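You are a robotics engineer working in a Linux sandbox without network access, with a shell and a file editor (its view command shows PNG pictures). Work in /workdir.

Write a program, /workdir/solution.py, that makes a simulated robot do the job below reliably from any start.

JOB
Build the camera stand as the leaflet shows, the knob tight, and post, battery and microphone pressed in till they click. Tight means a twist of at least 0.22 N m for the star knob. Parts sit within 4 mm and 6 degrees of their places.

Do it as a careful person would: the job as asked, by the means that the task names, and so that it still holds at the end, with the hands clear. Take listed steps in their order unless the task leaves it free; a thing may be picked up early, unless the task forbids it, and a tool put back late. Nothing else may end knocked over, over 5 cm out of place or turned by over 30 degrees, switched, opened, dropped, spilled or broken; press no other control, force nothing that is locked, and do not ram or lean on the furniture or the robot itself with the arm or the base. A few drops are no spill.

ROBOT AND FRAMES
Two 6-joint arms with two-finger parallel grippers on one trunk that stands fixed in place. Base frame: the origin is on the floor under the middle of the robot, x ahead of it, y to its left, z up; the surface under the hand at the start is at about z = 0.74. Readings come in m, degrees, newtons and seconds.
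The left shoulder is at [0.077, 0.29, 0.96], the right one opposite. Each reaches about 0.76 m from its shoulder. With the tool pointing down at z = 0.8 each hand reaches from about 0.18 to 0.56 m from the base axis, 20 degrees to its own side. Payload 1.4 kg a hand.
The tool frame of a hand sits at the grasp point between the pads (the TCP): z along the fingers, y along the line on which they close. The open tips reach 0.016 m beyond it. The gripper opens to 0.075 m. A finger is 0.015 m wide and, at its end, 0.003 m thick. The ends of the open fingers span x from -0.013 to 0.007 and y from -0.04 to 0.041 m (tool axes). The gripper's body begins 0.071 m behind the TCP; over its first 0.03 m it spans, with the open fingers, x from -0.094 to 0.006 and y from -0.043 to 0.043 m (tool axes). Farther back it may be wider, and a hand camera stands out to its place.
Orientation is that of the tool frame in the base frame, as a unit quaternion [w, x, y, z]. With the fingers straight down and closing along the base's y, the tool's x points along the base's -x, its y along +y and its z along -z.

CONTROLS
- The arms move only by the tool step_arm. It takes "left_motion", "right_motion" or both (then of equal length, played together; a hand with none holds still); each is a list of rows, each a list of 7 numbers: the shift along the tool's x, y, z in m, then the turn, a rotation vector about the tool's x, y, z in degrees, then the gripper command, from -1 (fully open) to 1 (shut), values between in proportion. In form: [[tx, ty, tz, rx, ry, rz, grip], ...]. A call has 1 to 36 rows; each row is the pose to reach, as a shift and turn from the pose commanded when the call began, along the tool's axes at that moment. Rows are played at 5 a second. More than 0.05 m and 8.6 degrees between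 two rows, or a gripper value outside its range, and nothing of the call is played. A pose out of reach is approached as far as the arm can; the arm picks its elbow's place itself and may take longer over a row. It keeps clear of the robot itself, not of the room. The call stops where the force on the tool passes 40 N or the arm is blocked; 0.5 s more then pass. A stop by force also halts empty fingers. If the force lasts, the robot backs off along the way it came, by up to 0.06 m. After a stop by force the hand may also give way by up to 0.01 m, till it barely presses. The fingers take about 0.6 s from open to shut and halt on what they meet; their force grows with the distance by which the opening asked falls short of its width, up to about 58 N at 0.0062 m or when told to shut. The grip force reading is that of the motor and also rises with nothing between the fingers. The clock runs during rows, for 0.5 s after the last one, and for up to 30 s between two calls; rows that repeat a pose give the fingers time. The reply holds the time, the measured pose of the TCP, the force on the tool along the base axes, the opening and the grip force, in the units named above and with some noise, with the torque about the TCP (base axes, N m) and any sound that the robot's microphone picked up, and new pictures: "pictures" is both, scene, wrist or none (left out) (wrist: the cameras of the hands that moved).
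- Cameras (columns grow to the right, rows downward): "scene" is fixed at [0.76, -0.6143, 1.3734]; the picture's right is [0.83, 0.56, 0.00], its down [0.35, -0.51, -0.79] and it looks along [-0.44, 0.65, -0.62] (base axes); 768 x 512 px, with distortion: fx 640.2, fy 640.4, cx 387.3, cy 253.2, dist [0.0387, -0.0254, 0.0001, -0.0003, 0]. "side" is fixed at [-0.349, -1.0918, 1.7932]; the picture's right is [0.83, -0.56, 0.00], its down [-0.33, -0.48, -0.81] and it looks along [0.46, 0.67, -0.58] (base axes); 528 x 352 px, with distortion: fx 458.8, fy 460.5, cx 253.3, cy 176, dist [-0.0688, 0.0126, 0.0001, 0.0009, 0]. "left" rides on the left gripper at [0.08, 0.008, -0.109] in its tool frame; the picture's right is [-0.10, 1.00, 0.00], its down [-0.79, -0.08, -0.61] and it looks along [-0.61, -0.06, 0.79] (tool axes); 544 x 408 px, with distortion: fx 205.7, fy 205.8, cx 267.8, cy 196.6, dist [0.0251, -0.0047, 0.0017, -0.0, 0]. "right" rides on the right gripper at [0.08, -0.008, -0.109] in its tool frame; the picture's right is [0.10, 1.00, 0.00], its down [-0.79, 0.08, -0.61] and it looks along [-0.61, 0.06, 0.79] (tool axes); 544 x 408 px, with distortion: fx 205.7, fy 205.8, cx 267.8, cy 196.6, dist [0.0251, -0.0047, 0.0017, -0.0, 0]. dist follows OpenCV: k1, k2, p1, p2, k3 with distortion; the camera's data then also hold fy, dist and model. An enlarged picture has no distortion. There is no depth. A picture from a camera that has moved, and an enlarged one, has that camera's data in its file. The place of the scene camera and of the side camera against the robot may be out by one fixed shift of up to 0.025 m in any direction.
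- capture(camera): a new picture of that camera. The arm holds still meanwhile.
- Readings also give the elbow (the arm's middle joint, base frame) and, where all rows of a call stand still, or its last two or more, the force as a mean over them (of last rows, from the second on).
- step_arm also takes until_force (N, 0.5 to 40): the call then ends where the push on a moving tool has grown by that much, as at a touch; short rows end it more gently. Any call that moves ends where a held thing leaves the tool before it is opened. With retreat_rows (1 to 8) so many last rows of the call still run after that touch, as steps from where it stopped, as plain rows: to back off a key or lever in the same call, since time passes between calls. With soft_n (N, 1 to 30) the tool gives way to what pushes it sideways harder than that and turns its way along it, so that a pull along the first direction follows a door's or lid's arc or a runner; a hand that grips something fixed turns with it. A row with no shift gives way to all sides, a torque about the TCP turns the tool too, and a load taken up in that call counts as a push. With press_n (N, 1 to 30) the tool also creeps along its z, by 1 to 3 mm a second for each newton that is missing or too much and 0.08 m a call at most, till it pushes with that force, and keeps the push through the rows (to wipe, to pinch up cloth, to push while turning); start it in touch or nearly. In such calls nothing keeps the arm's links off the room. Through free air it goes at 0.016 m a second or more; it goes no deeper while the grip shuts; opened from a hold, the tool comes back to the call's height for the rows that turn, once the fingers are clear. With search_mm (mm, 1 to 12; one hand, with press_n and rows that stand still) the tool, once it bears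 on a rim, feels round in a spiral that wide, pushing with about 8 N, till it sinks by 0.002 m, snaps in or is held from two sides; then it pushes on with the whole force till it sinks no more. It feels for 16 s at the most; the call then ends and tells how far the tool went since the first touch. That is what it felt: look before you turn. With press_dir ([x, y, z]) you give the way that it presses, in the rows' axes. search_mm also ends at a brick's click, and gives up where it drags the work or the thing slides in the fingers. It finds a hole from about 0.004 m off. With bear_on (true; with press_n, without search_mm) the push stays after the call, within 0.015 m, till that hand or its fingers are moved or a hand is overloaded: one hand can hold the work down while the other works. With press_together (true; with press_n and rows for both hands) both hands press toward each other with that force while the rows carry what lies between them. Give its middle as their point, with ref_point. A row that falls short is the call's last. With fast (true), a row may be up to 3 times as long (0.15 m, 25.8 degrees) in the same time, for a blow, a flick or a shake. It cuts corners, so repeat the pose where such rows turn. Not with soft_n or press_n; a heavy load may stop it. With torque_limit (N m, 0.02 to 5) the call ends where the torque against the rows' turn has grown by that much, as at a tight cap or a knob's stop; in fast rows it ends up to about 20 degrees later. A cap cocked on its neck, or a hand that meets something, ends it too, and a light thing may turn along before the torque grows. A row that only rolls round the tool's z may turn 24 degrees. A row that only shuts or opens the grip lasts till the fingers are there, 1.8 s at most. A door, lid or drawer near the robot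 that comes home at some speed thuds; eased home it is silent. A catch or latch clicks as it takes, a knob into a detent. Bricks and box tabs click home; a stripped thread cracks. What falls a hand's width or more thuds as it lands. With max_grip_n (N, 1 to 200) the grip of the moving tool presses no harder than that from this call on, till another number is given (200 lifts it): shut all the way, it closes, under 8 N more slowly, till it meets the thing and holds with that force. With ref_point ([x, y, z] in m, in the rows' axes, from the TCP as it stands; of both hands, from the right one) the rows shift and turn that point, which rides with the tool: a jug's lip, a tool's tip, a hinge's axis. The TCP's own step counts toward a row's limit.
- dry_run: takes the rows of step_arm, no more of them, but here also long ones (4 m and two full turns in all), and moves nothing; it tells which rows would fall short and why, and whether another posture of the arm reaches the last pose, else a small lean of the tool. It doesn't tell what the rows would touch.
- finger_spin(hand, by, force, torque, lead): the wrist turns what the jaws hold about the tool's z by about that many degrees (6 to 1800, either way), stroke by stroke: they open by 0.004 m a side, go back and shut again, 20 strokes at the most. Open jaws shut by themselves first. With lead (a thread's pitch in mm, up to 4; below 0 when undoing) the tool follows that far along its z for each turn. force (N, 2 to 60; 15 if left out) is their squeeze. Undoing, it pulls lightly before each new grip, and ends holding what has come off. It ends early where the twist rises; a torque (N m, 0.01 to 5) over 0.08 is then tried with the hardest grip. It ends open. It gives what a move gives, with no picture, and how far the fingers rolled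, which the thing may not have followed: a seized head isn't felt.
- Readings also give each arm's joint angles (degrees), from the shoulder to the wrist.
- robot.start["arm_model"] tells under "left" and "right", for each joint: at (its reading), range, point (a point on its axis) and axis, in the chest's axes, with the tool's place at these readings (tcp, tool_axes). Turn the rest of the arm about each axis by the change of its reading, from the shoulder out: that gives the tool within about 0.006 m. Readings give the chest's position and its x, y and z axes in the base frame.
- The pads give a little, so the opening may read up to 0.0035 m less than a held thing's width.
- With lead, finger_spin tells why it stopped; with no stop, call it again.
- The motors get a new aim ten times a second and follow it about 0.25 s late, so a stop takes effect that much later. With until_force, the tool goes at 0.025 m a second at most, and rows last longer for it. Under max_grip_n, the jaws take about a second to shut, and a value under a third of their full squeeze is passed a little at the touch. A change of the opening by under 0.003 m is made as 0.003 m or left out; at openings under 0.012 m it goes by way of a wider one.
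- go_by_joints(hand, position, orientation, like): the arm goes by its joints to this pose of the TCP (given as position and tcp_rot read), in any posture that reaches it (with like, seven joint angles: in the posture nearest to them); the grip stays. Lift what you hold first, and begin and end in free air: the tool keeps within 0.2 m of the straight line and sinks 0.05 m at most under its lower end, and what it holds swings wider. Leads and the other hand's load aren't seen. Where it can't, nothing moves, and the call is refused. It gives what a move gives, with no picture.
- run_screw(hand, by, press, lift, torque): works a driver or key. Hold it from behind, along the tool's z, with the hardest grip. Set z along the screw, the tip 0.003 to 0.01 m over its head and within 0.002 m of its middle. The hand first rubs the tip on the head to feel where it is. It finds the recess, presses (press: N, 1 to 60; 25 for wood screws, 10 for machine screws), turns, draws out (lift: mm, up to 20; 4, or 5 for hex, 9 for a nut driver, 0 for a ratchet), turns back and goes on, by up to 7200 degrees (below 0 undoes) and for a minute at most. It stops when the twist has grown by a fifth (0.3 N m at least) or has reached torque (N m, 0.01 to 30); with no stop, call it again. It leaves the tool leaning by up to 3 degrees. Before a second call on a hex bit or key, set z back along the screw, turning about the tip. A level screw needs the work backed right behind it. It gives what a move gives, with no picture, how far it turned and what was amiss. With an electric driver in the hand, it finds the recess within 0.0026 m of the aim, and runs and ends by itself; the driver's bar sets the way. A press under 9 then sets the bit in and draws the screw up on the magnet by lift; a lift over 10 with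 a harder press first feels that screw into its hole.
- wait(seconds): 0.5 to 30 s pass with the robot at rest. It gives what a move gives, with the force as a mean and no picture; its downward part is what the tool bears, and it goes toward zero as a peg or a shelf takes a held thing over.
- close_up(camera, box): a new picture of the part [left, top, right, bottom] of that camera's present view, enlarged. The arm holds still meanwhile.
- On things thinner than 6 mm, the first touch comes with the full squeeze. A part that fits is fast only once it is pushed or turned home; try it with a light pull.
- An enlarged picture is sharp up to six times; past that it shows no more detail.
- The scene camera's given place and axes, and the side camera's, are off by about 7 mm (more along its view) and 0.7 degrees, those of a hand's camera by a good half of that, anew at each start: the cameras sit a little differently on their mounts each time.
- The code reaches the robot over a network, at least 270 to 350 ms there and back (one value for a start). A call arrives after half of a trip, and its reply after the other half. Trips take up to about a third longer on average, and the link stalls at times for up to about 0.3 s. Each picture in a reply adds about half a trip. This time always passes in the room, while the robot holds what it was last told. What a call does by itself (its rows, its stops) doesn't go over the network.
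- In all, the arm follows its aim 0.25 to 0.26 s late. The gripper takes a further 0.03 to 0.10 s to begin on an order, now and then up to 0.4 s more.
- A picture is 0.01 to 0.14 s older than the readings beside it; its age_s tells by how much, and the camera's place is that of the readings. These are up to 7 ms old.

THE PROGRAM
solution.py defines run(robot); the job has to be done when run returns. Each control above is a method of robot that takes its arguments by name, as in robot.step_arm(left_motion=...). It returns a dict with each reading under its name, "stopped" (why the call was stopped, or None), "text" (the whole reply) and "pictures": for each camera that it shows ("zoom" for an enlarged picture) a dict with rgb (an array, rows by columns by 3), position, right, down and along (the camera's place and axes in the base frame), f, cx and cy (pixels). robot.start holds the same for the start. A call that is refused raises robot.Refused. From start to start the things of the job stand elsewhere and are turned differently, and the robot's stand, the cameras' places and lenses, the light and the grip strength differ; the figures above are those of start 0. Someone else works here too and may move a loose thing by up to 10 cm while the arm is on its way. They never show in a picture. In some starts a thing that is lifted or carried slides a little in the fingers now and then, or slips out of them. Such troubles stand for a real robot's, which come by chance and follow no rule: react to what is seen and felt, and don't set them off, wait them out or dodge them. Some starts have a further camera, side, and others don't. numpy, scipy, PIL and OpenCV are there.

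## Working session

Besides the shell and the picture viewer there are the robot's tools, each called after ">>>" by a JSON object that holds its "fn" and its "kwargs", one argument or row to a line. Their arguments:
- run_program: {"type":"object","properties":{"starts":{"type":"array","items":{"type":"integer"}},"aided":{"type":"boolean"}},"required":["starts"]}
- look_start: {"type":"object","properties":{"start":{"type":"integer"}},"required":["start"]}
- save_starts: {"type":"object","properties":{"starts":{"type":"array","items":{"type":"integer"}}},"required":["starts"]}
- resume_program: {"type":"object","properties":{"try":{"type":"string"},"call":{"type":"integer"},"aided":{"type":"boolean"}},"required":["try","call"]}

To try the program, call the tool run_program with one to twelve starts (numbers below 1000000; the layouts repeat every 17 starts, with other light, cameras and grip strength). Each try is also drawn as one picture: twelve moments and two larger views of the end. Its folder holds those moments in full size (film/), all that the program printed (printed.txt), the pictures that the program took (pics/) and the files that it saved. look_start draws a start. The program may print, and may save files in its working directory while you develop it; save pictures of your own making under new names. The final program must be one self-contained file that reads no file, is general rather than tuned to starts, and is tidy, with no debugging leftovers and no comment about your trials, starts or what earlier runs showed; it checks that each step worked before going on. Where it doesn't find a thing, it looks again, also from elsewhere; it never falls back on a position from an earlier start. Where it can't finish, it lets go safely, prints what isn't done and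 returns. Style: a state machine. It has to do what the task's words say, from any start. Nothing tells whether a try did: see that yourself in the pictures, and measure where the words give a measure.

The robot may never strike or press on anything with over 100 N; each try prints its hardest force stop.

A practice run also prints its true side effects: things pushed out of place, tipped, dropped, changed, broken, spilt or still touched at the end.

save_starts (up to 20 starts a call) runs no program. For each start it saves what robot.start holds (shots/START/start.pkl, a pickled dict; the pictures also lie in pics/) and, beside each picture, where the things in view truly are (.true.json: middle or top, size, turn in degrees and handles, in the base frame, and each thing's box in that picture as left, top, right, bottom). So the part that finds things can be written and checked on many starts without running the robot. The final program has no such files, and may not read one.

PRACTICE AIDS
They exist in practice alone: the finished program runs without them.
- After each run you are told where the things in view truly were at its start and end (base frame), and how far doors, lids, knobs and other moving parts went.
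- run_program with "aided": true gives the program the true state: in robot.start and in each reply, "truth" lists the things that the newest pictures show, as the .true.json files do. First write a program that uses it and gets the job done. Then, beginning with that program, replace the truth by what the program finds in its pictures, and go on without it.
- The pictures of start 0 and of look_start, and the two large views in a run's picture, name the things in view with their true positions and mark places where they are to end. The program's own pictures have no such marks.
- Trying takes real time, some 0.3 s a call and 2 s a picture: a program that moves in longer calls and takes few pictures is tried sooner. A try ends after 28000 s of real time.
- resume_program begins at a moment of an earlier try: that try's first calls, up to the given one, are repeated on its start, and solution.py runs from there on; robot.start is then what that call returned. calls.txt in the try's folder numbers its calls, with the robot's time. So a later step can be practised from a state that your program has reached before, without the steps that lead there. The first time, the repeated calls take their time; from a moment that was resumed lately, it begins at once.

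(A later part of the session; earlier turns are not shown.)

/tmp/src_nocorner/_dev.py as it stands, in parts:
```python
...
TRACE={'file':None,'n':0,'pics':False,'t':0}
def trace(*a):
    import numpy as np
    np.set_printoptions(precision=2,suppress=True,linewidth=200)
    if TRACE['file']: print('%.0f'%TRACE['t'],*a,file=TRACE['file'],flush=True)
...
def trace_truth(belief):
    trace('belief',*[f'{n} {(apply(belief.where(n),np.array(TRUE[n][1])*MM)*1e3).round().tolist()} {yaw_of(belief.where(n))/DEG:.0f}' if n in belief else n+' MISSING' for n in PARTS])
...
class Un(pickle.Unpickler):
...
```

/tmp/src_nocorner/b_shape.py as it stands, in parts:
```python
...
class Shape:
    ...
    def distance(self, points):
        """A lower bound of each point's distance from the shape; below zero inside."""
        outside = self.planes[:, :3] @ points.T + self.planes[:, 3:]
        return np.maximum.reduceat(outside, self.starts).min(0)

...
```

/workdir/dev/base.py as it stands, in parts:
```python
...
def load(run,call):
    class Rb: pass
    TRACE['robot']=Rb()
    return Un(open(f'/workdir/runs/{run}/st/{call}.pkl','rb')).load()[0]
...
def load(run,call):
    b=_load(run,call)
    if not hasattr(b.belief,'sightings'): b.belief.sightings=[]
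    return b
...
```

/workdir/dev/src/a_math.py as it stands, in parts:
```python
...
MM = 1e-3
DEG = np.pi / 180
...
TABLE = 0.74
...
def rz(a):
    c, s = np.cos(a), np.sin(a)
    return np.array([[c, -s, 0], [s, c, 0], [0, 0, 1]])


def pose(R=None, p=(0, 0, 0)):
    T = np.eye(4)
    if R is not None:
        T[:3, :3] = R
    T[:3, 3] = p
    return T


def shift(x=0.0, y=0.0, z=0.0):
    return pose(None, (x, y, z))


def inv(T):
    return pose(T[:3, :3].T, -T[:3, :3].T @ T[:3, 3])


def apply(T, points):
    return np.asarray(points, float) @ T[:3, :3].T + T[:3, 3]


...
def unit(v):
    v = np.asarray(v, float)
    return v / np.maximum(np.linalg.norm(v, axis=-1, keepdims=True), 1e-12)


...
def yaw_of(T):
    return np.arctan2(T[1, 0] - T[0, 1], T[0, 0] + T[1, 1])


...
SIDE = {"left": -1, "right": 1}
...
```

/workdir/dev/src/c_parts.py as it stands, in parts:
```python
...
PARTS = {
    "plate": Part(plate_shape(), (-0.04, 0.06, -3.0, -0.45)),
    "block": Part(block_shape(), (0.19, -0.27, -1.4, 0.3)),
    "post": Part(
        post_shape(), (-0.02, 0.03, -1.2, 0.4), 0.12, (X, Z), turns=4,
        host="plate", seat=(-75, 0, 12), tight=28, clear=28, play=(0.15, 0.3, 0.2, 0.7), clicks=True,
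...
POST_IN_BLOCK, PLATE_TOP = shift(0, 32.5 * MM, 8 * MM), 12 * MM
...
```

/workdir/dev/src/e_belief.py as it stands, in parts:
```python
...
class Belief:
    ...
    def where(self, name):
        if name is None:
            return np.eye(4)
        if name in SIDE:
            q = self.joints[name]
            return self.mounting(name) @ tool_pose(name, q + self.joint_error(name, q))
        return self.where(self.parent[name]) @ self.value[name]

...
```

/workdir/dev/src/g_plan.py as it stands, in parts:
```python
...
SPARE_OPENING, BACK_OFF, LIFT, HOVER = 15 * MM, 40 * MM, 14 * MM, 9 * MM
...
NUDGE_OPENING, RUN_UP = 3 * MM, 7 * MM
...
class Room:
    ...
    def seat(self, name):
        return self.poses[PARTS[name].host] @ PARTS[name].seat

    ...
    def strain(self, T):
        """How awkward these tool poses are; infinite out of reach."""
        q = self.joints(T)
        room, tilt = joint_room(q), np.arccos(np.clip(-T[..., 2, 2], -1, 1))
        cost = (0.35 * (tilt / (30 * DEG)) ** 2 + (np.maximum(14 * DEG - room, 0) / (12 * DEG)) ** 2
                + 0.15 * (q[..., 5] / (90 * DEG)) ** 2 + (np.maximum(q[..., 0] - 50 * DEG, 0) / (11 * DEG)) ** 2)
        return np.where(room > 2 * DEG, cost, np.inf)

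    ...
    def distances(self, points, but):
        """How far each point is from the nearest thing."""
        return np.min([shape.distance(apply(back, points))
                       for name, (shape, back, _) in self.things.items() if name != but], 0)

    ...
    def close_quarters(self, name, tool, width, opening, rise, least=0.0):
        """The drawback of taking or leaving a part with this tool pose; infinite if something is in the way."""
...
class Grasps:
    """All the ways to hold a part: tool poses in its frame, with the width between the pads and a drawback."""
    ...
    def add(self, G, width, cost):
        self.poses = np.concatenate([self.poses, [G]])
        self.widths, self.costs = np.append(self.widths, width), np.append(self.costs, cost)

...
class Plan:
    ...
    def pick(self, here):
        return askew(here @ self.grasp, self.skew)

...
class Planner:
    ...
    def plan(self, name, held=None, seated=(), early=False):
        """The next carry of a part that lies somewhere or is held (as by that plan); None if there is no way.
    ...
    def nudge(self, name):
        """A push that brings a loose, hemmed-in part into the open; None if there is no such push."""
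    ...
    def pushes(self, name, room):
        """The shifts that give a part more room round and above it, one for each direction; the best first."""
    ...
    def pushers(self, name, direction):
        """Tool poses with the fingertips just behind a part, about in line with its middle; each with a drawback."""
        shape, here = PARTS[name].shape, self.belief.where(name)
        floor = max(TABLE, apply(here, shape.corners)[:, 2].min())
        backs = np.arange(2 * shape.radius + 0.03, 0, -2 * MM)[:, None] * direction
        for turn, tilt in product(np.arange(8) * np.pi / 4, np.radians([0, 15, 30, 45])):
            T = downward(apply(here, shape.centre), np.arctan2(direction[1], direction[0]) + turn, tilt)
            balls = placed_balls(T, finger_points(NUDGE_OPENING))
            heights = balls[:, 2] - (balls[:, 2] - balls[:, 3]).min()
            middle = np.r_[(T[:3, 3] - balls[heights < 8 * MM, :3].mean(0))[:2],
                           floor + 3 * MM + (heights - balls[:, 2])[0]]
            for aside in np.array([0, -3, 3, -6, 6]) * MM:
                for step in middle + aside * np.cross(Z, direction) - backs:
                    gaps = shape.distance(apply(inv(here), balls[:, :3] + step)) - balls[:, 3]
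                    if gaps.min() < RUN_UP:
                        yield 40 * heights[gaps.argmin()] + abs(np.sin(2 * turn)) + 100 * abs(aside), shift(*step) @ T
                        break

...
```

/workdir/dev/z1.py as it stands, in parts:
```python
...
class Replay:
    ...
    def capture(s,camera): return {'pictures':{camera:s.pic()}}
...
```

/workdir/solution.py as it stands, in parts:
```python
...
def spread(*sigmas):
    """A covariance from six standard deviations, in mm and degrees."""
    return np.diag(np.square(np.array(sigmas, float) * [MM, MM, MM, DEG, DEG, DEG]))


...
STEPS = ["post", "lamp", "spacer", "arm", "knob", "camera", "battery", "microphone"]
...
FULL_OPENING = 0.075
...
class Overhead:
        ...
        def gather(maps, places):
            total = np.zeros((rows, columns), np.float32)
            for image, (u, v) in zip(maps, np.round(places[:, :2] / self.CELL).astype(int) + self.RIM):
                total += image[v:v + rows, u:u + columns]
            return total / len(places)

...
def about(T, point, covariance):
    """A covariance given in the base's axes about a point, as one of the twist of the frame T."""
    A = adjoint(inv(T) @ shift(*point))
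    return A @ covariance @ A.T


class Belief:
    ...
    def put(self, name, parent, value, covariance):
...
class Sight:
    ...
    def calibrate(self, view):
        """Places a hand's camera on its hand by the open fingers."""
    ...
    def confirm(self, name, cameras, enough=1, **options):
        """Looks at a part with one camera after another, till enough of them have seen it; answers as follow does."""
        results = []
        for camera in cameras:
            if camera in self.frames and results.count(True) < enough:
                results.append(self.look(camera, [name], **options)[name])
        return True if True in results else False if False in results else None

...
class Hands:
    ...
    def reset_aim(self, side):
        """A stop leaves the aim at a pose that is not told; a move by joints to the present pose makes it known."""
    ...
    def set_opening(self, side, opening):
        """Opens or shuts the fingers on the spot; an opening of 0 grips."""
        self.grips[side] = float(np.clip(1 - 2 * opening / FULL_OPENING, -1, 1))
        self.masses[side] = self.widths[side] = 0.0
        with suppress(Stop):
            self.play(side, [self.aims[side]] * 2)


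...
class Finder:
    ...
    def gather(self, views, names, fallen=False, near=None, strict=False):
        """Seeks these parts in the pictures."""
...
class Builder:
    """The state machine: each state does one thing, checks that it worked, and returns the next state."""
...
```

```bash
cd /workdir/dev; cat > n3.py <<'EOF'
import os
for k in ('OMP_NUM_THREADS','OPENBLAS_NUM_THREADS'): os.environ[k]='1'
from base import *
import re
seed=int(sys.argv[1]);T_END=time.time()+float(sys.argv[2]);rng=np.random.default_rng(seed)
runs=sorted(os.path.basename(r) for r in glob.glob('/workdir/runs/03[67]_start*'))
cases=[]
for r in runs:
    seen=set()
    for m in re.finditer(r'== choose (\w+) call (\d+)',open(f'/workdir/runs/{r}/log.txt').read()):
        if m[1] not in seen: seen.add(m[1]);cases.append((r,m[1],int(m[2])))
G={}
while time.time()<T_END:
    run,name,call=cases[rng.integers(len(cases))]
    if name not in sys.argv[3:]: continue
    b=load(run,call);B=b.belief;P=b.planner;part=PARTS[name]
    if b.ahead or name not in B: continue
    if name not in G: G[name]=Grasps(part)
    import copy
    P.grasps={name:copy.copy(G[name])};P.failed=[]
    room=P.room('left',(),True);a=apply(B.where(name),part.shape.centre);z=room.seat(name)[:3,3]
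    for _ in range(500):
        p=a+rng.uniform(0,1)*(z-a)+rng.normal(0,.04,3);p[2]=TABLE
        onplate=rng.random()<.25
        T=pose(rz(rng.uniform(0,2*np.pi)),p+PLATE_TOP*Z*onplate)@part.rests[rng.integers(len(part.rests))]
        if onplate and PARTS['plate'].shape.distance(apply(inv(B.where('plate')),(p+.005*Z)[None]))[0]>-.004: continue
        sk=apply(T,part.skin);d=room.distances(sk+[0,0,.002],name).min()
        if 0<d<(.006 if not onplate else 1): break
    else: continue
    B.parent[name]=None;B.value[name]=T
    near=min((n for n in room.things if n!=name),key=lambda n:room.things[n][0].distance(apply(room.things[n][1],sk+[0,0,.004])).min())
    out=[];t=time.time()
    for k in range(4):
        if P.plan(name): out.append('PLAN');break
        t1=time.time();n=P.nudge(name) if k<3 else None
        if not n: out.append('STUCK %.0fs'%(time.time()-t1));break
        out.append('nudge %s %.0fs'%((n.push*1e3).round().tolist(),time.time()-t1))
        B.value[name]=shift(*(n.push-RUN_UP*unit(n.push)))@B.value[name]
    print(run,call,name,'plate' if onplate else 'table',near,(p[:2]*1e3).round(),'up',T[2,:3].round(1),*out,'%.0fs'%(time.time()-t),flush=True)
    if out!=['PLAN']: pickle.dump((run,call,name,T),open(f'/tmp/case_{run}_{call}_{int(p[0]*1e3)}.pkl','wb'))
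EOF
(python3 n3.py 1 420 microphone battery > /tmp/n3a.txt 2>&1 &) ; python3 n3.py 2 420 spacer knob camera microphone > /tmp/n3b.txt 2>&1; sleep 20; cat /tmp/n3a.txt /tmp/n3b.txt | grep -c " PLAN"; cat /tmp/n3a.txt /tmp/n3b.txt | grep -E "STUCK|nudge|Error|File"
```

```text
44
037_start137 387 microphone plate plate [460.  97.] up [1.  0.  0.1] STUCK 7s 37s
036_start122 330 battery plate plate [ 524. -115.] up [0. 0. 1.] STUCK 4s 75s
037_start139 336 battery plate plate [495. -93.] up [1. 0. 0.] STUCK 4s 112s
036_start123 462 microphone table block [488. 170.] up [1.  0.  0.1] nudge [65.0, -15.0, 0.0] 10s PLAN 29s
036_start121 307 camera plate plate [469. -63.] up [0. 0. 1.] STUCK 8s 26s
036_start121 159 knob table plate [551. -98.] up [ 0.   1.  -0.1] STUCK 4s 14s
037_start141 154 spacer table block [636. 187.] up [1. 0. 0.] STUCK 5s 10s
036_start125 384 microphone plate plate [406. -42.] up [1.  0.  0.1] STUCK 13s 52s
037_start134 323 camera plate plate [463. -50.] up [0. 1. 0.] STUCK 6s 22s
036_start126 346 camera plate plate [413. -10.] up [ 0.  0. -1.] STUCK 10s 58s
```

```bash
cd /workdir/dev; cat > n4.py <<'EOF'
import os
for k in ('OMP_NUM_THREADS','OPENBLAS_NUM_THREADS'): os.environ[k]='1'
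from base import *
from collections import Counter as Cn
for f in sorted(glob.glob('/tmp/case_*.pkl'))[int(sys.argv[1])::2]:
    run,call,name,T=pickle.load(open(f,'rb'));b=load(run,call);B=b.belief;P=b.planner
    B.parent[name]=None;B.value[name]=T
    c=apply(T,PARTS[name].shape.centre)
    print(os.path.basename(f),name,'at',c*1e3,'in plate',apply(inv(B.where('plate')),c)*1e3,'plate yaw %.0f'%(yaw_of(B.where('plate'))/DEG),B.where('plate')[:2,3])
    rooms=[P.room(s,(),True) for s in SIDE];TRACE['why']=1
    ps=P.pushes(name,rooms[0]);print('  pushes',len(ps),[(p[:2]*1e3).round().tolist() for p in ps[:6]])
    why=Cn()
    for push in ps[:8]:
        push=push+RUN_UP*unit(push)
        for d,S in list(P.pushers(name,unit(push)))[::5]:
            for r in rooms:
                if not np.isfinite(r.strain(S)+r.strain(shift(*push)@S)): why['reach']+=1;continue
                for sh in (0,1):
                    if np.isinf(r.close_quarters(name,shift(*sh*push)@S,NUDGE_OPENING,NUDGE_OPENING,LIFT,MM)): why[str(sh)+min(r.why,key=r.why.get)]+=1;break
                else: why['ok']+=1
    print('  ',why.most_common(7),flush=True)
EOF
(python3 n4.py 0 > /tmp/n4a.txt 2>&1 &); python3 n4.py 1 > /tmp/n4b.txt 2>&1; sleep 8; cat /tmp/n4a.txt /tmp/n4b.txt
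```

```text
case_036_start121_159_551.pkl knob at [551.25 -97.66 758.41] in plate [-33.02 -86.83  18.3 ] plate yaw 87 [ 0.47 -0.06]
  pushes 10 [[10.0, -2.0], [10.0, 1.0], [15.0, -13.0], [18.0, -8.0], [19.0, 7.0], [16.0, 12.0]]
   [('reach', 381), ('0lamp', 67), ('0arm', 43), ('0post', 8), ('0plate', 8), ('0camera', 4), ('0spacer', 1)]
case_036_start122_330_523.pkl battery at [ 523.99 -115.48  762.  ] in plate [43.53 52.02 21.8 ] plate yaw -89 [ 0.47 -0.07]
  pushes 11 [[59.0, 8.0], [60.0, -8.0], [55.0, 23.0], [56.0, -23.0], [47.0, 37.0], [48.0, -36.0]]
   [('reach', 373), ('0camera', 91), ('0arm', 34), ('0lamp', 12), ('0knob', 2)]
case_036_start125_384_406.pkl microphone at [406.27 -41.99 764.35] in plate [56.26 22.34 24.05] plate yaw -85 [0.38 0.01]
  pushes 16 [[54.0, 27.0], [45.0, 40.0], [-33.0, -50.0], [33.0, 50.0], [-3.0, -40.0], [6.0, -29.0]]
   [('reach', 228), ('0camera', 112), ('0lamp', 95), ('0arm', 61), ('0battery', 7), ('0knob', 5), ('0spacer', 2)]
case_037_start134_323_463.pkl camera at [463.31 -49.7  775.  ] in plate [ 20.18 -17.42  34.48] plate yaw -90 [ 0.48 -0.03]
  pushes 12 [[-60.0, 2.0], [-57.0, 18.0], [-51.0, 32.0], [-58.0, -14.0], [-53.0, -28.0], [-41.0, 44.0]]
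   [('reach', 347), ('0arm', 106), ('0lamp', 42), ('0knob', 10), ('0post', 4), ('0spacer', 3)]
case_037_start139_336_494.pkl battery at [494.97 -92.61 773.  ] in plate [16.84 32.35 32.75] plate yaw -89 [ 0.46 -0.08]
  pushes 12 [[60.0, 6.0], [59.0, -10.0], [56.0, 21.0], [55.0, -25.0], [49.0, 35.0], [46.0, -38.0]]
   [('reach', 343), ('0camera', 108), ('0arm', 45), ('0knob', 10), ('0lamp', 5), ('0post', 1)]
case_036_start121_307_468.pkl camera at [468.86 -62.84 795.58] in plate [-2.41 -3.69 55.39] plate yaw 87 [ 0.47 -0.06]
  pushes 12 [[54.0, -25.0], [59.0, -11.0], [46.0, -39.0], [60.0, 5.0], [-56.0, -20.0], [-60.0, -5.0]]
   [('reach', 338), ('0lamp', 93), ('0arm', 64), ('0knob', 12), ('0spacer', 3), ('0post', 2)]
case_036_start123_462_487.pkl microphone at [487.99 170.49 752.35] in plate [351.92  -7.13  12.73] plate yaw 77 [ 0.4  -0.17]
  pushes 12 [[-5.0, -19.0], [1.0, -20.0], [6.0, -19.0], [-9.0, -18.0], [11.0, -17.0], [-14.0, -15.0]]
   [('reach', 347), ('0block', 165)]
case_036_start126_346_412.pkl camera at [412.71  -9.98 788.42] in plate [ 28.   -13.76  48.13] plate yaw 91 [ 0.4  -0.04]
  pushes 14 [[60.0, -4.0], [59.0, 12.0], [57.0, -19.0], [54.0, 27.0], [50.0, -33.0], [40.0, -45.0]]
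   [('reach', 205), ('0arm', 170), ('0lamp', 110), ('0knob', 21), ('0post', 6)]
case_037_start137_387_459.pkl microphone at [459.58  97.3  764.35] in plate [-25.96  21.48  24.52] plate yaw -89 [0.44 0.07]
  pushes 9 [[58.0, 16.0], [60.0, 0.0], [52.0, 30.0], [58.0, -15.0], [42.0, 43.0], [52.0, -30.0]]
   [('reach', 301), ('0camera', 72), ('0arm', 64), ('0lamp', 34), ('0spacer', 16), ('0knob', 14), ('0post', 7)]
case_037_start141_154_635.pkl spacer at [635.61 187.17 754.  ] in plate [-162.36  146.12   14.02] plate yaw -95 [0.47 0.04]
  pushes 14 [[18.0, -8.0], [20.0, -3.0], [20.0, 2.0], [19.0, 7.0], [16.0, 12.0], [16.0, -13.0]]
   [('reach', 471), ('0block', 30), ('0post', 6), ('0plate', 5)]
```

```bash
cd /workdir/dev; sed -i 's/np.radians(\[0, 15, 30, 45\])):/np.radians([0, 15, 30, 45, 60])):/' src/g_plan.py; grep -n "0, 15, 30, 45" src/g_plan.py; cat > n5.py <<'EOF'
import os
for k in ('OMP_NUM_THREADS','OPENBLAS_NUM_THREADS'): os.environ[k]='1'
from base import *
for f in sorted(glob.glob('/tmp/case_*.pkl'))[int(sys.argv[1])::2]:
    run,call,name,T=pickle.load(open(f,'rb'));b=load(run,call);B=b.belief;P=b.planner
    B.parent[name]=None;B.value[name]=T;out=[]
    for k in range(3):
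        t1=time.time();n=P.nudge(name)
        if not n: out.append('STUCK %.0fs'%(time.time()-t1));break
        S=n.pick(B.where(name))
        out.append('nudge %s tilt %.0f %.0fs'%((n.push*1e3).round().tolist(),np.degrees(np.arccos(-S[2,2])),time.time()-t1))
        B.value[name]=shift(*(n.push-RUN_UP*unit(n.push)))@B.value[name]
        if P.plan(name): out.append('PLAN');break
    print(os.path.basename(f),name,*out,flush=True)
EOF
(python3 n5.py 0 > /tmp/n4a.txt 2>&1 &); python3 n5.py 1 > /tmp/n4b.txt 2>&1; sleep 25; cat /tmp/n4a.txt /tmp/n4b.txt
```

```text
530:        for turn, tilt in product(np.arange(8) * np.pi / 4, np.radians([0, 15, 30, 45, 60])):
case_036_start121_159_551.pkl knob STUCK 8s
case_036_start122_330_523.pkl battery STUCK 5s
case_036_start125_384_406.pkl microphone STUCK 20s
case_037_start134_323_463.pkl camera STUCK 11s
case_037_start139_336_494.pkl battery STUCK 9s
case_036_start121_307_468.pkl camera STUCK 12s
case_036_start123_462_487.pkl microphone nudge [65.0, -15.0, 0.0] tilt 0 12s PLAN
case_036_start126_346_412.pkl camera STUCK 16s
case_037_start137_387_459.pkl microphone STUCK 12s
case_037_start141_154_635.pkl spacer STUCK 5s
```

```bash
cd /workdir/dev; sed -i 's/np.radians(\[0, 15, 30, 45, 60\])):/np.radians([0, 15, 30, 45])):/' src/g_plan.py; sed -n 1,140p src/f_sight.py; ls ../runs/038_start147 ../runs/038_start147/pics | head -20; sed -n 1,20p ../runs/038_start147/printed.txt
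```

```text
# ------------------------------------------------------------------- sight

SIDE_MOUNTS = {side: pose(Rotation.from_matrix([[0.097 * s, -0.7871, -0.6091], [0.9953, 0.0767 * s, 0.0594 * s],
                                                [0, -0.612, 0.7909]]).as_matrix(), (0.08, -0.008 * s, -0.109))
               for side, s in SIDE.items()}
ON_TABLE = spread(300, 300, 0.3, 0.1, 0.1, 30)
FADING = {"scene": spread(0.08, 0.08, 0.16, 0, 0, 0), "side": spread(2, 2, 4, 0, 0, 0)}
FAIR_SCORE, SURE_SCORE, NEARBY = 0.46, 0.62, 0.16
MARK_CONTRAST, SURE_MARK = 0.47, 1.0
SLIDES, CONTRADICTION = np.array([6, 13, 20, 27]) * MM, 18
WORK_AREA = np.array([(x, y, TABLE) for x in np.arange(0.2, 0.8, 0.06) for y in np.arange(-0.42, 0.5, 0.06)])


def along_link(a, b):
    z = unit(b - a)
    x = unit(np.cross(z, (0.1, 1, 0.01)))
    return pose(np.array([x, np.cross(z, x), z]).T, a)


class Sight:
    """Keeps the belief true to the pictures: follows the parts that are known and seeks the others."""

    def __init__(self, robot, belief, openings):
        self.robot, self.belief, self.openings = robot, belief, openings
        self.lenses, self.whites, self.frames = {}, {}, {}
        self.marks = {name: 0.0 for name, part in PARTS.items() if part.mark is not None}
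        for camera, picture in robot.start["pictures"].items():
            view = self.lenses[camera] = View(picture)
            if camera in SIDE:
                self.frames[camera] = camera + " eye"
                belief.put(camera + " eye", camera, SIDE_MOUNTS[camera], spread(3.5, 3.5, 6, 0.4, 0.4, 0.4))
            else:
                self.frames[camera] = camera
                belief.put(camera, None, view.stated_pose, spread(14, 14, 18, 0.6, 0.6, 0.6))

    def known(self):
        return [name for name in PARTS if name in self.belief]

    def snap(self, camera, points=None, border=0.02):
        """A new picture: the whole view, or enlarged round these points. None if they are out of view."""
        if points is None:
            return self.develop(camera, self.robot.capture(camera=camera)["pictures"][camera], True)
        lens = self.lenses[camera]
        placed = apply(inv(self.belief.where(self.frames[camera])), points)
        placed = placed[(placed[:, 2] > 0.03) & lens.inside(lens.project(placed), -20)]
        if not len(placed):
            return None
        pixels, margin = lens.project(placed), lens.f * border / np.median(placed[:, 2])
        low, high = pixels.min(0) - margin, pixels.max(0) + margin
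        half = lens.size / 2 * np.clip(((high - low) / lens.size).max(), 1 / 6, 0.95)
        middle = np.clip((low + high) / 2, half, lens.size - half)
        box = [int(round(v)) for v in np.r_[middle - half, middle + half]]
        return self.develop(camera, self.robot.close_up(camera=camera, box=box)["pictures"]["zoom"], False)

    def develop(self, camera, picture, whole):
        view = View(picture)
        view.camera, view.frame = camera, self.frames[camera]
        if camera in FADING:
            self.belief.loosen(camera, FADING[camera])
        if whole or camera not in self.whites:
            points = apply(inv(self.belief.where(view.frame)), WORK_AREA[np.abs(WORK_AREA[:, 0] - 0.44) < 0.2])
            seen = Match(view, None, self.blockers(view.frame)).unblocked(points)
            colours = view.at(view.colours, view.project(points[seen]))
            if len(colours) > 15:
                colours = colours[np.argsort(colours.sum(1))]
                self.whites[camera] = np.median(colours[len(colours) // 2:len(colours) * 9 // 10], 0)
        view.white = self.whites.get(camera, np.percentile(view.colours[::8, ::8], 75, (0, 1)))
        return view

    def blockers(self, frame, but=None):
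        """Whatever may stand before a thing: its shape, the camera's pose in it, and a margin."""
        belief, things = self.belief, []
        for side in SIDE:
            tool, mounting = belief.where(side), belief.mounting(side)
            things += [(FINGERS[s], tool @ shift(y=s * self.openings[side] / 2), 1.5 * MM) for s in (-1, 1)]
            things.append((HAND, tool, 4 * MM))
            if frame != side + " eye":
                joints = apply(mounting, chain(side, belief.joints[side])[1])
                stalk = apply(tool, [(-0.015, 0, -0.113), (0.09, 0, -0.115)])
                things += [(shape, along_link(a, b), 0.0) for shape, a, b in (
                    (LINK, joints[1], joints[2]), (LINK, joints[2], joints[3]), (WRIST, joints[3], joints[4]),
                    (STALK, *stalk))]
        things += [(PARTS[name].shape, belief.where(name), 0.8 * MM) for name in self.known() if name != but]
        eye = belief.where(frame)
        return [(shape, inv(T) @ eye, margin) for shape, T, margin in things]

    def matcher(self, view, name):
        part = PARTS[name]
        return Match(view, part.shape, self.blockers(view.frame, name), part.tint, part.accent)

    def take_in(self, view, name, fit):
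        sighting = view.frame, name, *fit.measurement()
        self.belief.observe(*sighting)
        if fit.score > SURE_SCORE:
            self.belief.sightings.append(sighting)

    def calibrate(self, view):
        """Places a hand's camera on its hand by the open fingers."""
        expected, covariance = self.belief.doubt(view.frame, view.camera)
        fit = Match(view, OPEN_FINGERS).locate(expected, covariance)
        trace("fingers", view.camera, fit and round(fit.score, 2))  #dev
        if fit is None or fit.score < 0.5:
            return False
        fit.information = np.linalg.inv(np.linalg.inv(fit.information) + spread(0.25, 0.15, 0.3, 0.4, 0.4, 0.4))
        fit.pull = np.zeros(6)
        self.take_in(view, view.camera, fit)
        return True

    def slack(self, name):
        """What may have shifted unseen, and how: a held part between the pads, or the foot of a pile on the table."""
        root = self.belief.root(name)
        if root in SIDE:
            A = adjoint(self.belief.between(name, root)[0])
            return name, A @ spread(4, 0.1, 4, 0.3, 6, 0.3) @ A.T
        T = self.belief.where(root)
        return root, about(T, apply(T, PARTS[root].shape.centre), spread(5, 5, 0.05, 0.05, 0.05, 4))

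    def follow(self, view, name, widen=1.0, carried=False):
        """Looks for a part where it is believed to be, and failing that, within its slack.

        True if it is there, False if it should be in sight but is not, None if the picture cannot tell.
        """
        match = self.matcher(view, name)
        expected, covariance = self.belief.doubt(view.frame, name)
        match.samples(expected)
        if match.in_sight < 28:
            return None
        well_seen = match.in_sight > (0.25 if self.belief.parent[name] == view.camera else 0.5) * match.possible
        covariance = 2 * covariance + spread(*SETTLED)
        fit = match.locate(expected, covariance)
        good = self.credible(match, fit, 0.42)
        moved = None
        if carried and fit and self.belief.parent[name] in SIDE:
            moved = self.catch_slide(match, name, expected, covariance, fit)
        if widen and not moved and not (good and fit.score > 0.52 and fit.surprise < 3.2):
            least = 0 if fit is None else fit.score + (0.12 if good and fit.surprise < 3.2 else -0.1)
            moved = self.catch_shift(match, name, expected, covariance, least, widen)
        if moved:
../runs/038_start147:
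calls.txt
film
film.png
pics
printed.txt
solution.py

../runs/038_start147/pics:
000_left.json
000_left.png
000_right.json
000_right.png
000_scene.json
000_scene.png
000_side.json
000_side.png
001_zoom.json
001_zoom.png
002_zoom.json
Not done: the microphone is not mounted
```

```bash
cd /workdir/dev; cat > x_147.py <<'EOF'


def real_run(robot):
    """Takes up a built stand with a loose microphone."""
    reply = robot.wait(seconds=0.6)
    start = dict(reply)
    start["pictures"] = {c: robot.capture(camera=c)["pictures"][c] for c in ("scene", "left", "right", "side")}
    robot.start = start
    b = Builder(robot)
    old = Un(open("/workdir/runs/036_start130/st/461.pkl", "rb")).load()[0]
    b.planner.ground = old.planner.ground
    for side in SIDE:
        b.hands.reset_aim(side)
        b.hands.set_opening(side, FULL_OPENING)
    views = b.finder.views(b.sight.frames)
    for side in SIDE:
        b.sight.calibrate(views[side])
    b.belief.put("plate", None, old.belief.where("plate"), about(old.belief.where("plate"), old.belief.where("plate")[:3, 3], spread(12, 12, 0.3, 0.1, 0.1, 6)))
    for name in STEPS[:-1]:
        b.belief.put(name, PARTS[name].host, PARTS[name].seat, PARTS[name].play)
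        b.mounted.add(name)
    for _ in range(2):
        for name in ("plate", "lamp", "arm", "camera"):
            trace("confirm", name, b.sight.confirm(name, b.sight.frames, 4, widen=3.0))
    b.finder.gather(views, ["block", "microphone"], True)
    b.tight = True
    b.foreseen = set(STEPS)
    trace_truth(b.belief)
    TRACE["resume"] = b.next_step
    b.run()
EOF
python3 build.py dev True False +x_147.py; grep -n "def real_run" ../solution.py; sed -n 460,479p ../runs/038_start147/calls.txt
```

```text
3218 lines
3185:def real_run(robot):
3189:def real_run(robot):
460 960.7 s close_up
461 963.2 s step_arm
462 963.5 s close_up
463 968.2 s step_arm
464 968.5 s close_up
465 970.2 s step_arm
466 972.2 s step_arm
467 972.5 s close_up
468 973.6 s close_up
469 976.9 s step_arm
470 978.3 s wait
471 979.4 s go_by_joints
472 980.7 s wait
473 982.1 s step_arm
474 984.4 s step_arm
475 984.7 s capture
476 987.4 s close_up
477 988.0 s close_up
478 992.0 s step_arm
479 992.3 s capture
```

>>> {"fn": "resume_program", "kwargs": {
  "try": "038_start147",
  "call": 478
}}

```text
start 147: the program ran to its end; ended at 1320 s after 160 calls; force stops 0; side effects: none; picture: runs/039_start147/film.png
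truly, at the start (base frame, m): stand plate middle [0.469, -0.15, 0.76], turned 95.0 degrees; ring lamp middle [0.622, -0.069, 0.75], turned -84.0 degrees; square spacer middle [0.437, 0.265, 0.754], turned 50.0 degrees; camera arm middle [0.328, -0.011, 0.75], turned 75.0 degrees; video camera middle [0.56, -0.309, 0.78], turned -46.0 degrees; square post middle [0.507, 0.107, 0.838], turned -62.0 degrees; star knob middle [0.514, 0.271, 0.753], turned -90.0 degrees; camera battery middle [0.332, -0.274, 0.75], turned 81.0 degrees; microphone middle [0.54, 0.067, 0.75], turned 125.0 degrees; post block middle [0.478, 0.092, 0.757], turned -62.0 degrees; swap box left lid wing middle [0.374, -0.501, 0.741], turned to 0.0 degrees (shut 90.0, open 0.0); swap box left back ear middle [0.364, -0.616, 0.741], turned to 0.0 degrees (shut 90.0, open 0.0); swap box lid middle [0.49, -0.504, 0.741], turned to 0.0 degrees (shut 90.0, open 0.0); swap box lid flap middle [0.49, -0.398, 0.741], turned to 0.0 degrees (shut 90.0, open 0.0); swap box back wall middle [0.49, -0.615, 0.741], turned to -0.0 degrees (shut 90.0, open 0.0); swap box left side middle [0.364, -0.732, 0.741], turned to 0.0 degrees (shut 90.0, open 0.0)
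truly, at the end (base frame, m): stand plate middle [0.469, -0.15, 0.76], turned 95.0 degrees; ring lamp middle [0.47, -0.155, 0.862], turned 95.0 degrees; square spacer middle [0.476, -0.224, 0.886], turned 5.0 degrees; camera arm middle [0.47, -0.161, 0.91], turned 95.0 degrees; video camera middle [0.466, -0.115, 0.922], turned 94.0 degrees; square post middle [0.476, -0.225, 0.842], turned -85.0 degrees; star knob middle [0.476, -0.224, 0.933], turned 149.0 degrees; camera battery middle [0.466, -0.115, 0.966], turned 94.0 degrees; microphone middle [0.412, -0.077, 0.802], turned 36.0 degrees; post block middle [0.477, 0.091, 0.757], turned -63.0 degrees; swap box lid flap middle [0.49, -0.398, 0.741], turned to 0.0 degrees (shut 90.0, open 0.0); swap box left lid wing middle [0.374, -0.501, 0.741], turned to 0.0 degrees (shut 90.0, open 0.0); swap box lid middle [0.49, -0.504, 0.741], turned to 0.0 degrees (shut 90.0, open 0.0)
truly, parts that move: swap box left lid wing turns from 90 (shut) to 0 (open) degrees: 0 at the start, 0 to 0 on the way, 0 at the end; swap box left back ear turns from 90 (shut) to 0 (open) degrees: 0 at the start, 0 to 0 on the way, 0 at the end; swap box lid turns from 90 (shut) to 0 (open) degrees: 0 at the start, 0 to 0 on the way, 0 at the end; swap box lid flap turns from 90 (shut) to 0 (open) degrees: 0 at the start, 0 to 0 on the way, 0 at the end; swap box back wall turns from 90 (shut) to 0 (open) degrees: -0 at the start, -0 to -0 on the way, -0 at the end; swap box left side turns from 90 (shut) to 0 (open) degrees: 0 at the start, 0 to 0 on the way, 0 at the end; swap box right lid wing turns from 90 (shut) to 0 (open) degrees: 0 at the start, 0 to 0 on the way, 0 at the end; swap box right back ear turns from 90 (shut) to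 0 (open) degrees: 0 at the start, 0 to 0 on the way, 0 at the end
```

```bash
cd /workdir; cp dev/final_038.py solution.py; grep -v -E "fit |route" runs/039_start147/log.txt | cut -c1-230 | head -90
```

```text
1004 fingers left 0.87
1004 fingers right 0.87
1004 confirm plate True
1004   shifted lamp plate side gate 0.9 least 0.57 wide 0.65
1004 confirm lamp True
1004 confirm arm True
1004   shifted camera plate right gate 7.4 least 0.46 wide 0.65
1004 confirm camera True
1004 confirm plate True
1004 confirm lamp True
1004 confirm arm True
1004 confirm camera True
1004 guesses scene block 0.0 [(0.17, [431.0, 103.0]), (0.14, [434.0, 67.0]), (0.13, [411.0, 56.0]), (0.13, [261.0, -78.0])]
1004 guesses left block 0.0 [(0.2, [480.0, 92.0]), (0.18, [458.0, 55.0]), (0.17, [417.0, 62.0]), (0.17, [430.0, 94.0])]
1004 verdicts block 0.72 [True] up [-0.  0.  1.]
1004 guesses scene microphone 0.0 [(0.27, [787.0, 111.0]), (0.2, [771.0, -224.0]), (0.18, [296.0, 206.0]), (0.15, [307.0, 224.0])]
1004 guesses scene microphone 0.012 [(0.22, [540.0, -179.0]), (0.19, [543.0, -149.0]), (0.19, [532.0, -79.0]), (0.18, [505.0, -258.0])]
1004 guesses left microphone 0.0 [(0.22, [758.0, 434.0]), (0.21, [454.0, 435.0]), (0.2, [374.0, 437.0]), (0.19, [844.0, 432.0])]
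1004 guesses left microphone 0.012 [(0.17, [526.0, -122.0]), (0.17, [523.0, -59.0]), (0.17, [483.0, -23.0]), (0.16, [526.0, -80.0])]
1004 guesses right microphone 0.0 [(0.29, [473.0, 46.0]), (0.15, [489.0, 49.0]), (0.15, [270.0, -119.0]), (0.14, [392.0, -150.0])]
1004 guesses right microphone 0.012 [(0.23, [526.0, -104.0]), (0.2, [526.0, -80.0]), (0.19, [525.0, -149.0]), (0.16, [480.0, -90.0])]
1004 guesses side microphone 0.0 [(0.19, [801.0, 406.0]), (0.17, [463.0, 52.0]), (0.15, [806.0, 318.0]), (0.11, [808.0, 428.0])]
1004 guesses side microphone 0.012 [(0.4, [421.0, -127.0]), (0.22, [423.0, -126.0]), (0.2, [413.0, -132.0]), (0.19, [537.0, -149.0])]
1004 verdicts microphone 0.5 [None, True] up [1.   0.   0.08]
1004 belief plate [471.0, -147.0, 760.0] 95 block [478.0, 93.0, 758.0] -62 post [478.0, -222.0, 842.0] 95 lamp [472.0, -152.0, 862.0] 95 spacer [478.0, -222.0, 886.0] 95 arm [472.0, -158.0, 910.0] 95 knob [478.0, -221.0, 933.0] 95
1004 == next_step None call 60
1004 == look_ahead microphone call 61
1004 == choose microphone call 61
1004 plan microphone 0 False None
1004 improvised microphone 1
1004   carry True k=7 [508.  57. 779.] block 4 table 13 [ 350. -283.  780.] table 14 slope 17
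1004 plan microphone 0 False ('right', 10.21, 0.016, [16.0, 4.0, 44.0], 'skew', 0, 'tilt', 32, [0.36, -0.32])
1004 == approach microphone call 61
1091 !! MISHAP the microphone cannot be taken as planned
1091 == recover microphone call 66
1098 == next_step microphone call 68
1098 == look_ahead microphone call 69
1098 == choose microphone call 69
1098 plan microphone 0 False None
1098 improvised microphone 0
1098 nudge microphone left push [-54.83 -38.5    0.  ] from [561.07  92.66 760.2 ] cost 1.9 lead [ 0. -1. -0.]
1131 == approach microphone call 70
1147 pick miss [-0.72  0.27 -0.3 ] [-0.06 -0.08  0.01]
1147 == push microphone call 80
1158 guesses scene microphone 0.0 [(0.12, [528.0, 85.0]), (0.09, [413.0, 18.0]), (0.08, [395.0, -150.0]), (0.07, [528.0, 95.0])]
1158 guesses scene microphone 0.012 [(0.2, [534.0, -179.0]), (0.19, [540.0, -152.0]), (0.17, [395.0, -161.0]), (0.14, [533.0, -132.0])]
1167 guesses scene microphone 0.0 [(0.09, [413.0, 18.0]), (0.08, [395.0, -150.0]), (0.07, [519.0, -13.0]), (0.06, [545.0, -137.0])]
1167 guesses scene microphone 0.012 [(0.21, [540.0, -149.0]), (0.2, [534.0, -176.0]), (0.17, [395.0, -161.0]), (0.14, [540.0, -125.0])]
1167 guesses left microphone 0.0 [(0.27, [414.0, 25.0]), (0.19, [435.0, 17.0]), (0.18, [392.0, -138.0]), (0.13, [477.0, -38.0])]
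1167 guesses left microphone 0.012 [(0.17, [477.0, -17.0]), (0.17, [417.0, -28.0]), (0.16, [520.0, -53.0]), (0.15, [386.0, -126.0])]
1167 verdicts microphone 0.78 [None, True] up [ 1.   -0.01  0.07]
1167 == next_step microphone call 96
1167 == look_ahead microphone call 97
1167 == choose microphone call 97
1167   carry True k=0 [486.  36. 779.] block 2 table 15 [343.  28. 778.] table 14 lamp 21
1167 plan microphone 0 False ('right', 8.46, 0.025, [11.0, 3.0, 76.0], 'skew', 0, 'tilt', 19, [0.34, -0.05])
1167 == approach microphone call 97
1209 pick miss [2.47 0.95 1.61] [-0.26  0.34  0.02]
1214   shifted microphone microphone right gate 0.5 least 0.52 wide 0.64
1214 pick miss [-0.12 -0.77 -1.27] [ 0.27  0.08 -0.18]
1214 == grasp microphone call 108
1216 grasped 0.0241 0.025
1218 == carry microphone call 110
1218   carry True k=0 [485.  38. 782.] block 0 table 15 [344.  29. 780.] table 14 lamp 22
1218 plan microphone 0 False ('right', 6.37, 0.025, [13.0, 4.0, 77.0], 'skew', 0, 'tilt', 18, [0.34, -0.05])
1225 == set_down microphone call 114
1237 == next_step microphone call 122
1237 == look_ahead microphone call 123
1237 == choose microphone call 123
1237   carry True k=0 [340.  10. 774.] table 14 plate 38 [413. -69. 837.] lamp 7 plate 9
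1237 plan microphone 0 False ('left', 2.64, 0.016, [8.0, -0.0, 56.0], 'skew', 0, 'tilt', 41, None)
1244 == approach microphone call 124
1259 pick miss [ 1.04 -1.68  0.27] [ 0.23  0.12 -0.12]
1259 == grasp microphone call 133
1261 grasped 0.0148 0.016
1263 == carry microphone call 135
1263   carry True k=0 [337.  11. 773.] table 15 plate 41 [413. -69. 838.] lamp 6 plate 9
1263 plan microphone 0 False ('left', 1.77, 0.016, [7.0, -0.0, 57.0], 'skew', 0, 'tilt', 41, None)
1275 == align microphone call 140
1275   shifted microphone microphone scene gate 1.0 least 0.30 wide 0.71
1275 misplaced [ 4.66 -0.67 26.71] [-2.14 -4.55  0.07] sigma [0.22 0.12 0.26] [False, True, True] [True, True, True]
1284 misplaced [-0.49  1.07 22.04] [-0.29 -0.34 -0.25] sigma [0.17 0.09 0.19] [False, True, True] [True, True, True]
1284 == insert microphone call 147
1290 sunk [ 1.34  0.15 16.45] [-1.2  1.5 -0.7]
1298 wiggled [ 3.73 -2.8   5.24] [ 2.9 -2.7  0. ]
1298 == lower microphone call 149
1302 home [ 0.22 -0.7   0.76] [0.8 0.2 0.3]
1302 == press microphone call 150
1307     mv l 18 [414.4 -67.4 809.7] lead [0.13 0.65 0.17 0.17 1.17 0.27] F [-3.   0.1  0.3] w14.8 heard: snap
1307 push 19 [ 1.51 -0.93 -0.31] [-0.02 -0.25  0.11] heard: snap
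```

```bash
cd /workdir/dev; grep -n -A12 "def __contains__\|def forget\|def where\|def root" src/e_belief.py | head -70; cat lint.py; sed -n 1,22p src/a_math.py
```

```text
39:    def __contains__(self, name):
40-        return name in self.value and name not in self.lost and self.root(name) not in self.lost
41-
42-    def put(self, name, parent, value, covariance):
43-        if name not in self.slot:
44-            self.slot[name] = slice(len(self.covariance), len(self.covariance) + len(covariance))
45-            self.covariance = np.pad(self.covariance, (0, len(covariance)))
46-        at = self.slot[name]
47-        self.covariance[at], self.covariance[:, at] = 0, 0
48-        self.covariance[at, at] = covariance
49-        self.value[name], self.parent[name] = value, parent
50-        self.lost.discard(name)
51-        self.sightings = []
--
66:    def forget(self, name):
67-        """Marks a part as lost; its last pose stays as a hint."""
68-        self.attach(name, None)
69-        self.lost.add(name)
70-
71-    def loosen(self, name, covariance):
72-        self.covariance[self.slot[name], self.slot[name]] += covariance
73-
74-    def reconsider(self, name, covariance):
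75-        """Allows that a frame has shifted unseen; what was clearly seen of it since the last move still holds."""
76-        self.loosen(name, covariance)
77-        for eye, thing, *measurement in self.sightings:
78-            if name in (thing, self.root(thing)):
--
100:    def where(self, name):
101-        if name is None:
102-            return np.eye(4)
103-        if name in SIDE:
104-            q = self.joints[name]
105-            return self.mounting(name) @ tool_pose(name, q + self.joint_error(name, q))
106-        return self.where(self.parent[name]) @ self.value[name]
107-
108-    def slope(self, name):
109-        """The frame's own twist per unit of each state."""
110-        J = np.zeros((6, len(self.covariance)))
111-        if name in SIDE:
112-            q = self.joints[name] + self.joint_error(name, self.joints[name])
--
168:    def root(self, name):
169-        """The hand that carries this part, or the lowest part of the pile that it belongs to."""
170-        while name not in SIDE and self.parent[name] is not None:
171-            name = self.parent[name]
172-        return name
import ast,re,glob,collections
text='';where=[]
for f in sorted(glob.glob('/workdir/dev/src/[a-z]*.py')):
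    for k,l in enumerate(open(f),1):
        if l.rstrip().endswith('#dev'): continue
        text+=l;where.append((f.split('/')[-1],k))
        if len(l.rstrip('\n'))>120: print('LONG',where[-1],len(l)-1,l.strip())
tree=ast.parse(text);words=collections.Counter(re.findall(r'\w+',text))
for n in ast.walk(tree):
    if isinstance(n,(ast.FunctionDef,ast.ClassDef)) and words[n.name]<2 and not n.name.startswith('__'): print('UNUSED def',n.name)
    if isinstance(n,ast.FunctionDef):
        st=collections.Counter();ld=collections.Counter()
        for m in ast.walk(n):
            if isinstance(m,ast.Name): (st if isinstance(m.ctx,ast.Store) else ld)[m.id]+=1
        for a in n.args.args: st[a.arg]+=1
        for k in st:
            if not ld[k] and k not in('_','self'): print('UNUSED local',n.name,k)
for n in tree.body:
    if isinstance(n,ast.Assign):
        for m in ast.walk(n):
            if isinstance(m,ast.Name) and isinstance(m.ctx,ast.Store) and words[m.id]<2: print('UNUSED global',m.id)
st={m.attr for m in ast.walk(tree) if isinstance(m,ast.Attribute) and isinstance(m.ctx,ast.Store)};ld={m.attr for m in ast.walk(tree) if isinstance(m,ast.Attribute) and isinstance(m.ctx,ast.Load)}
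print('attrs never read',st-ld)
import builtins
defined={m.id for m in ast.walk(tree) if isinstance(m,ast.Name) and isinstance(m.ctx,ast.Store)}|{m.name for m in ast.walk(tree) if isinstance(m,(ast.FunctionDef,ast.ClassDef,ast.ExceptHandler))}|{m.arg for m in ast.walk(tree) if isinstance(m,ast.arg)}|{(a.asname or a.name) for m in ast.walk(tree) if isinstance(m,(ast.Import,ast.ImportFrom)) for a in m.names}
print('undefined',{m.id for m in ast.walk(tree) if isinstance(m,ast.Name)}-defined-set(dir(builtins)))
"""Builds the camera stand: post, lamp, spacer, arm, knob (tightened), camera, battery and microphone.

Edge models of the parts are fitted to the pictures (Sight). The fits and the joint readings feed one estimate of
where everything truly is (Belief). From that, the Planner chooses grasps and free ways, Hands moves the soft arms,
and the Builder, a state machine, takes the job from step to step and checks each.
"""
from contextlib import suppress
from copy import deepcopy
from itertools import islice, product, takewhile

import cv2
import numpy as np
from scipy.spatial import ConvexHull
from scipy.spatial.transform import Rotation

MM = 1e-3
DEG = np.pi / 180
X, Y, Z = np.eye(3)
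TABLE = 0.74


# ---------------------------------------------------------------- geometry
```

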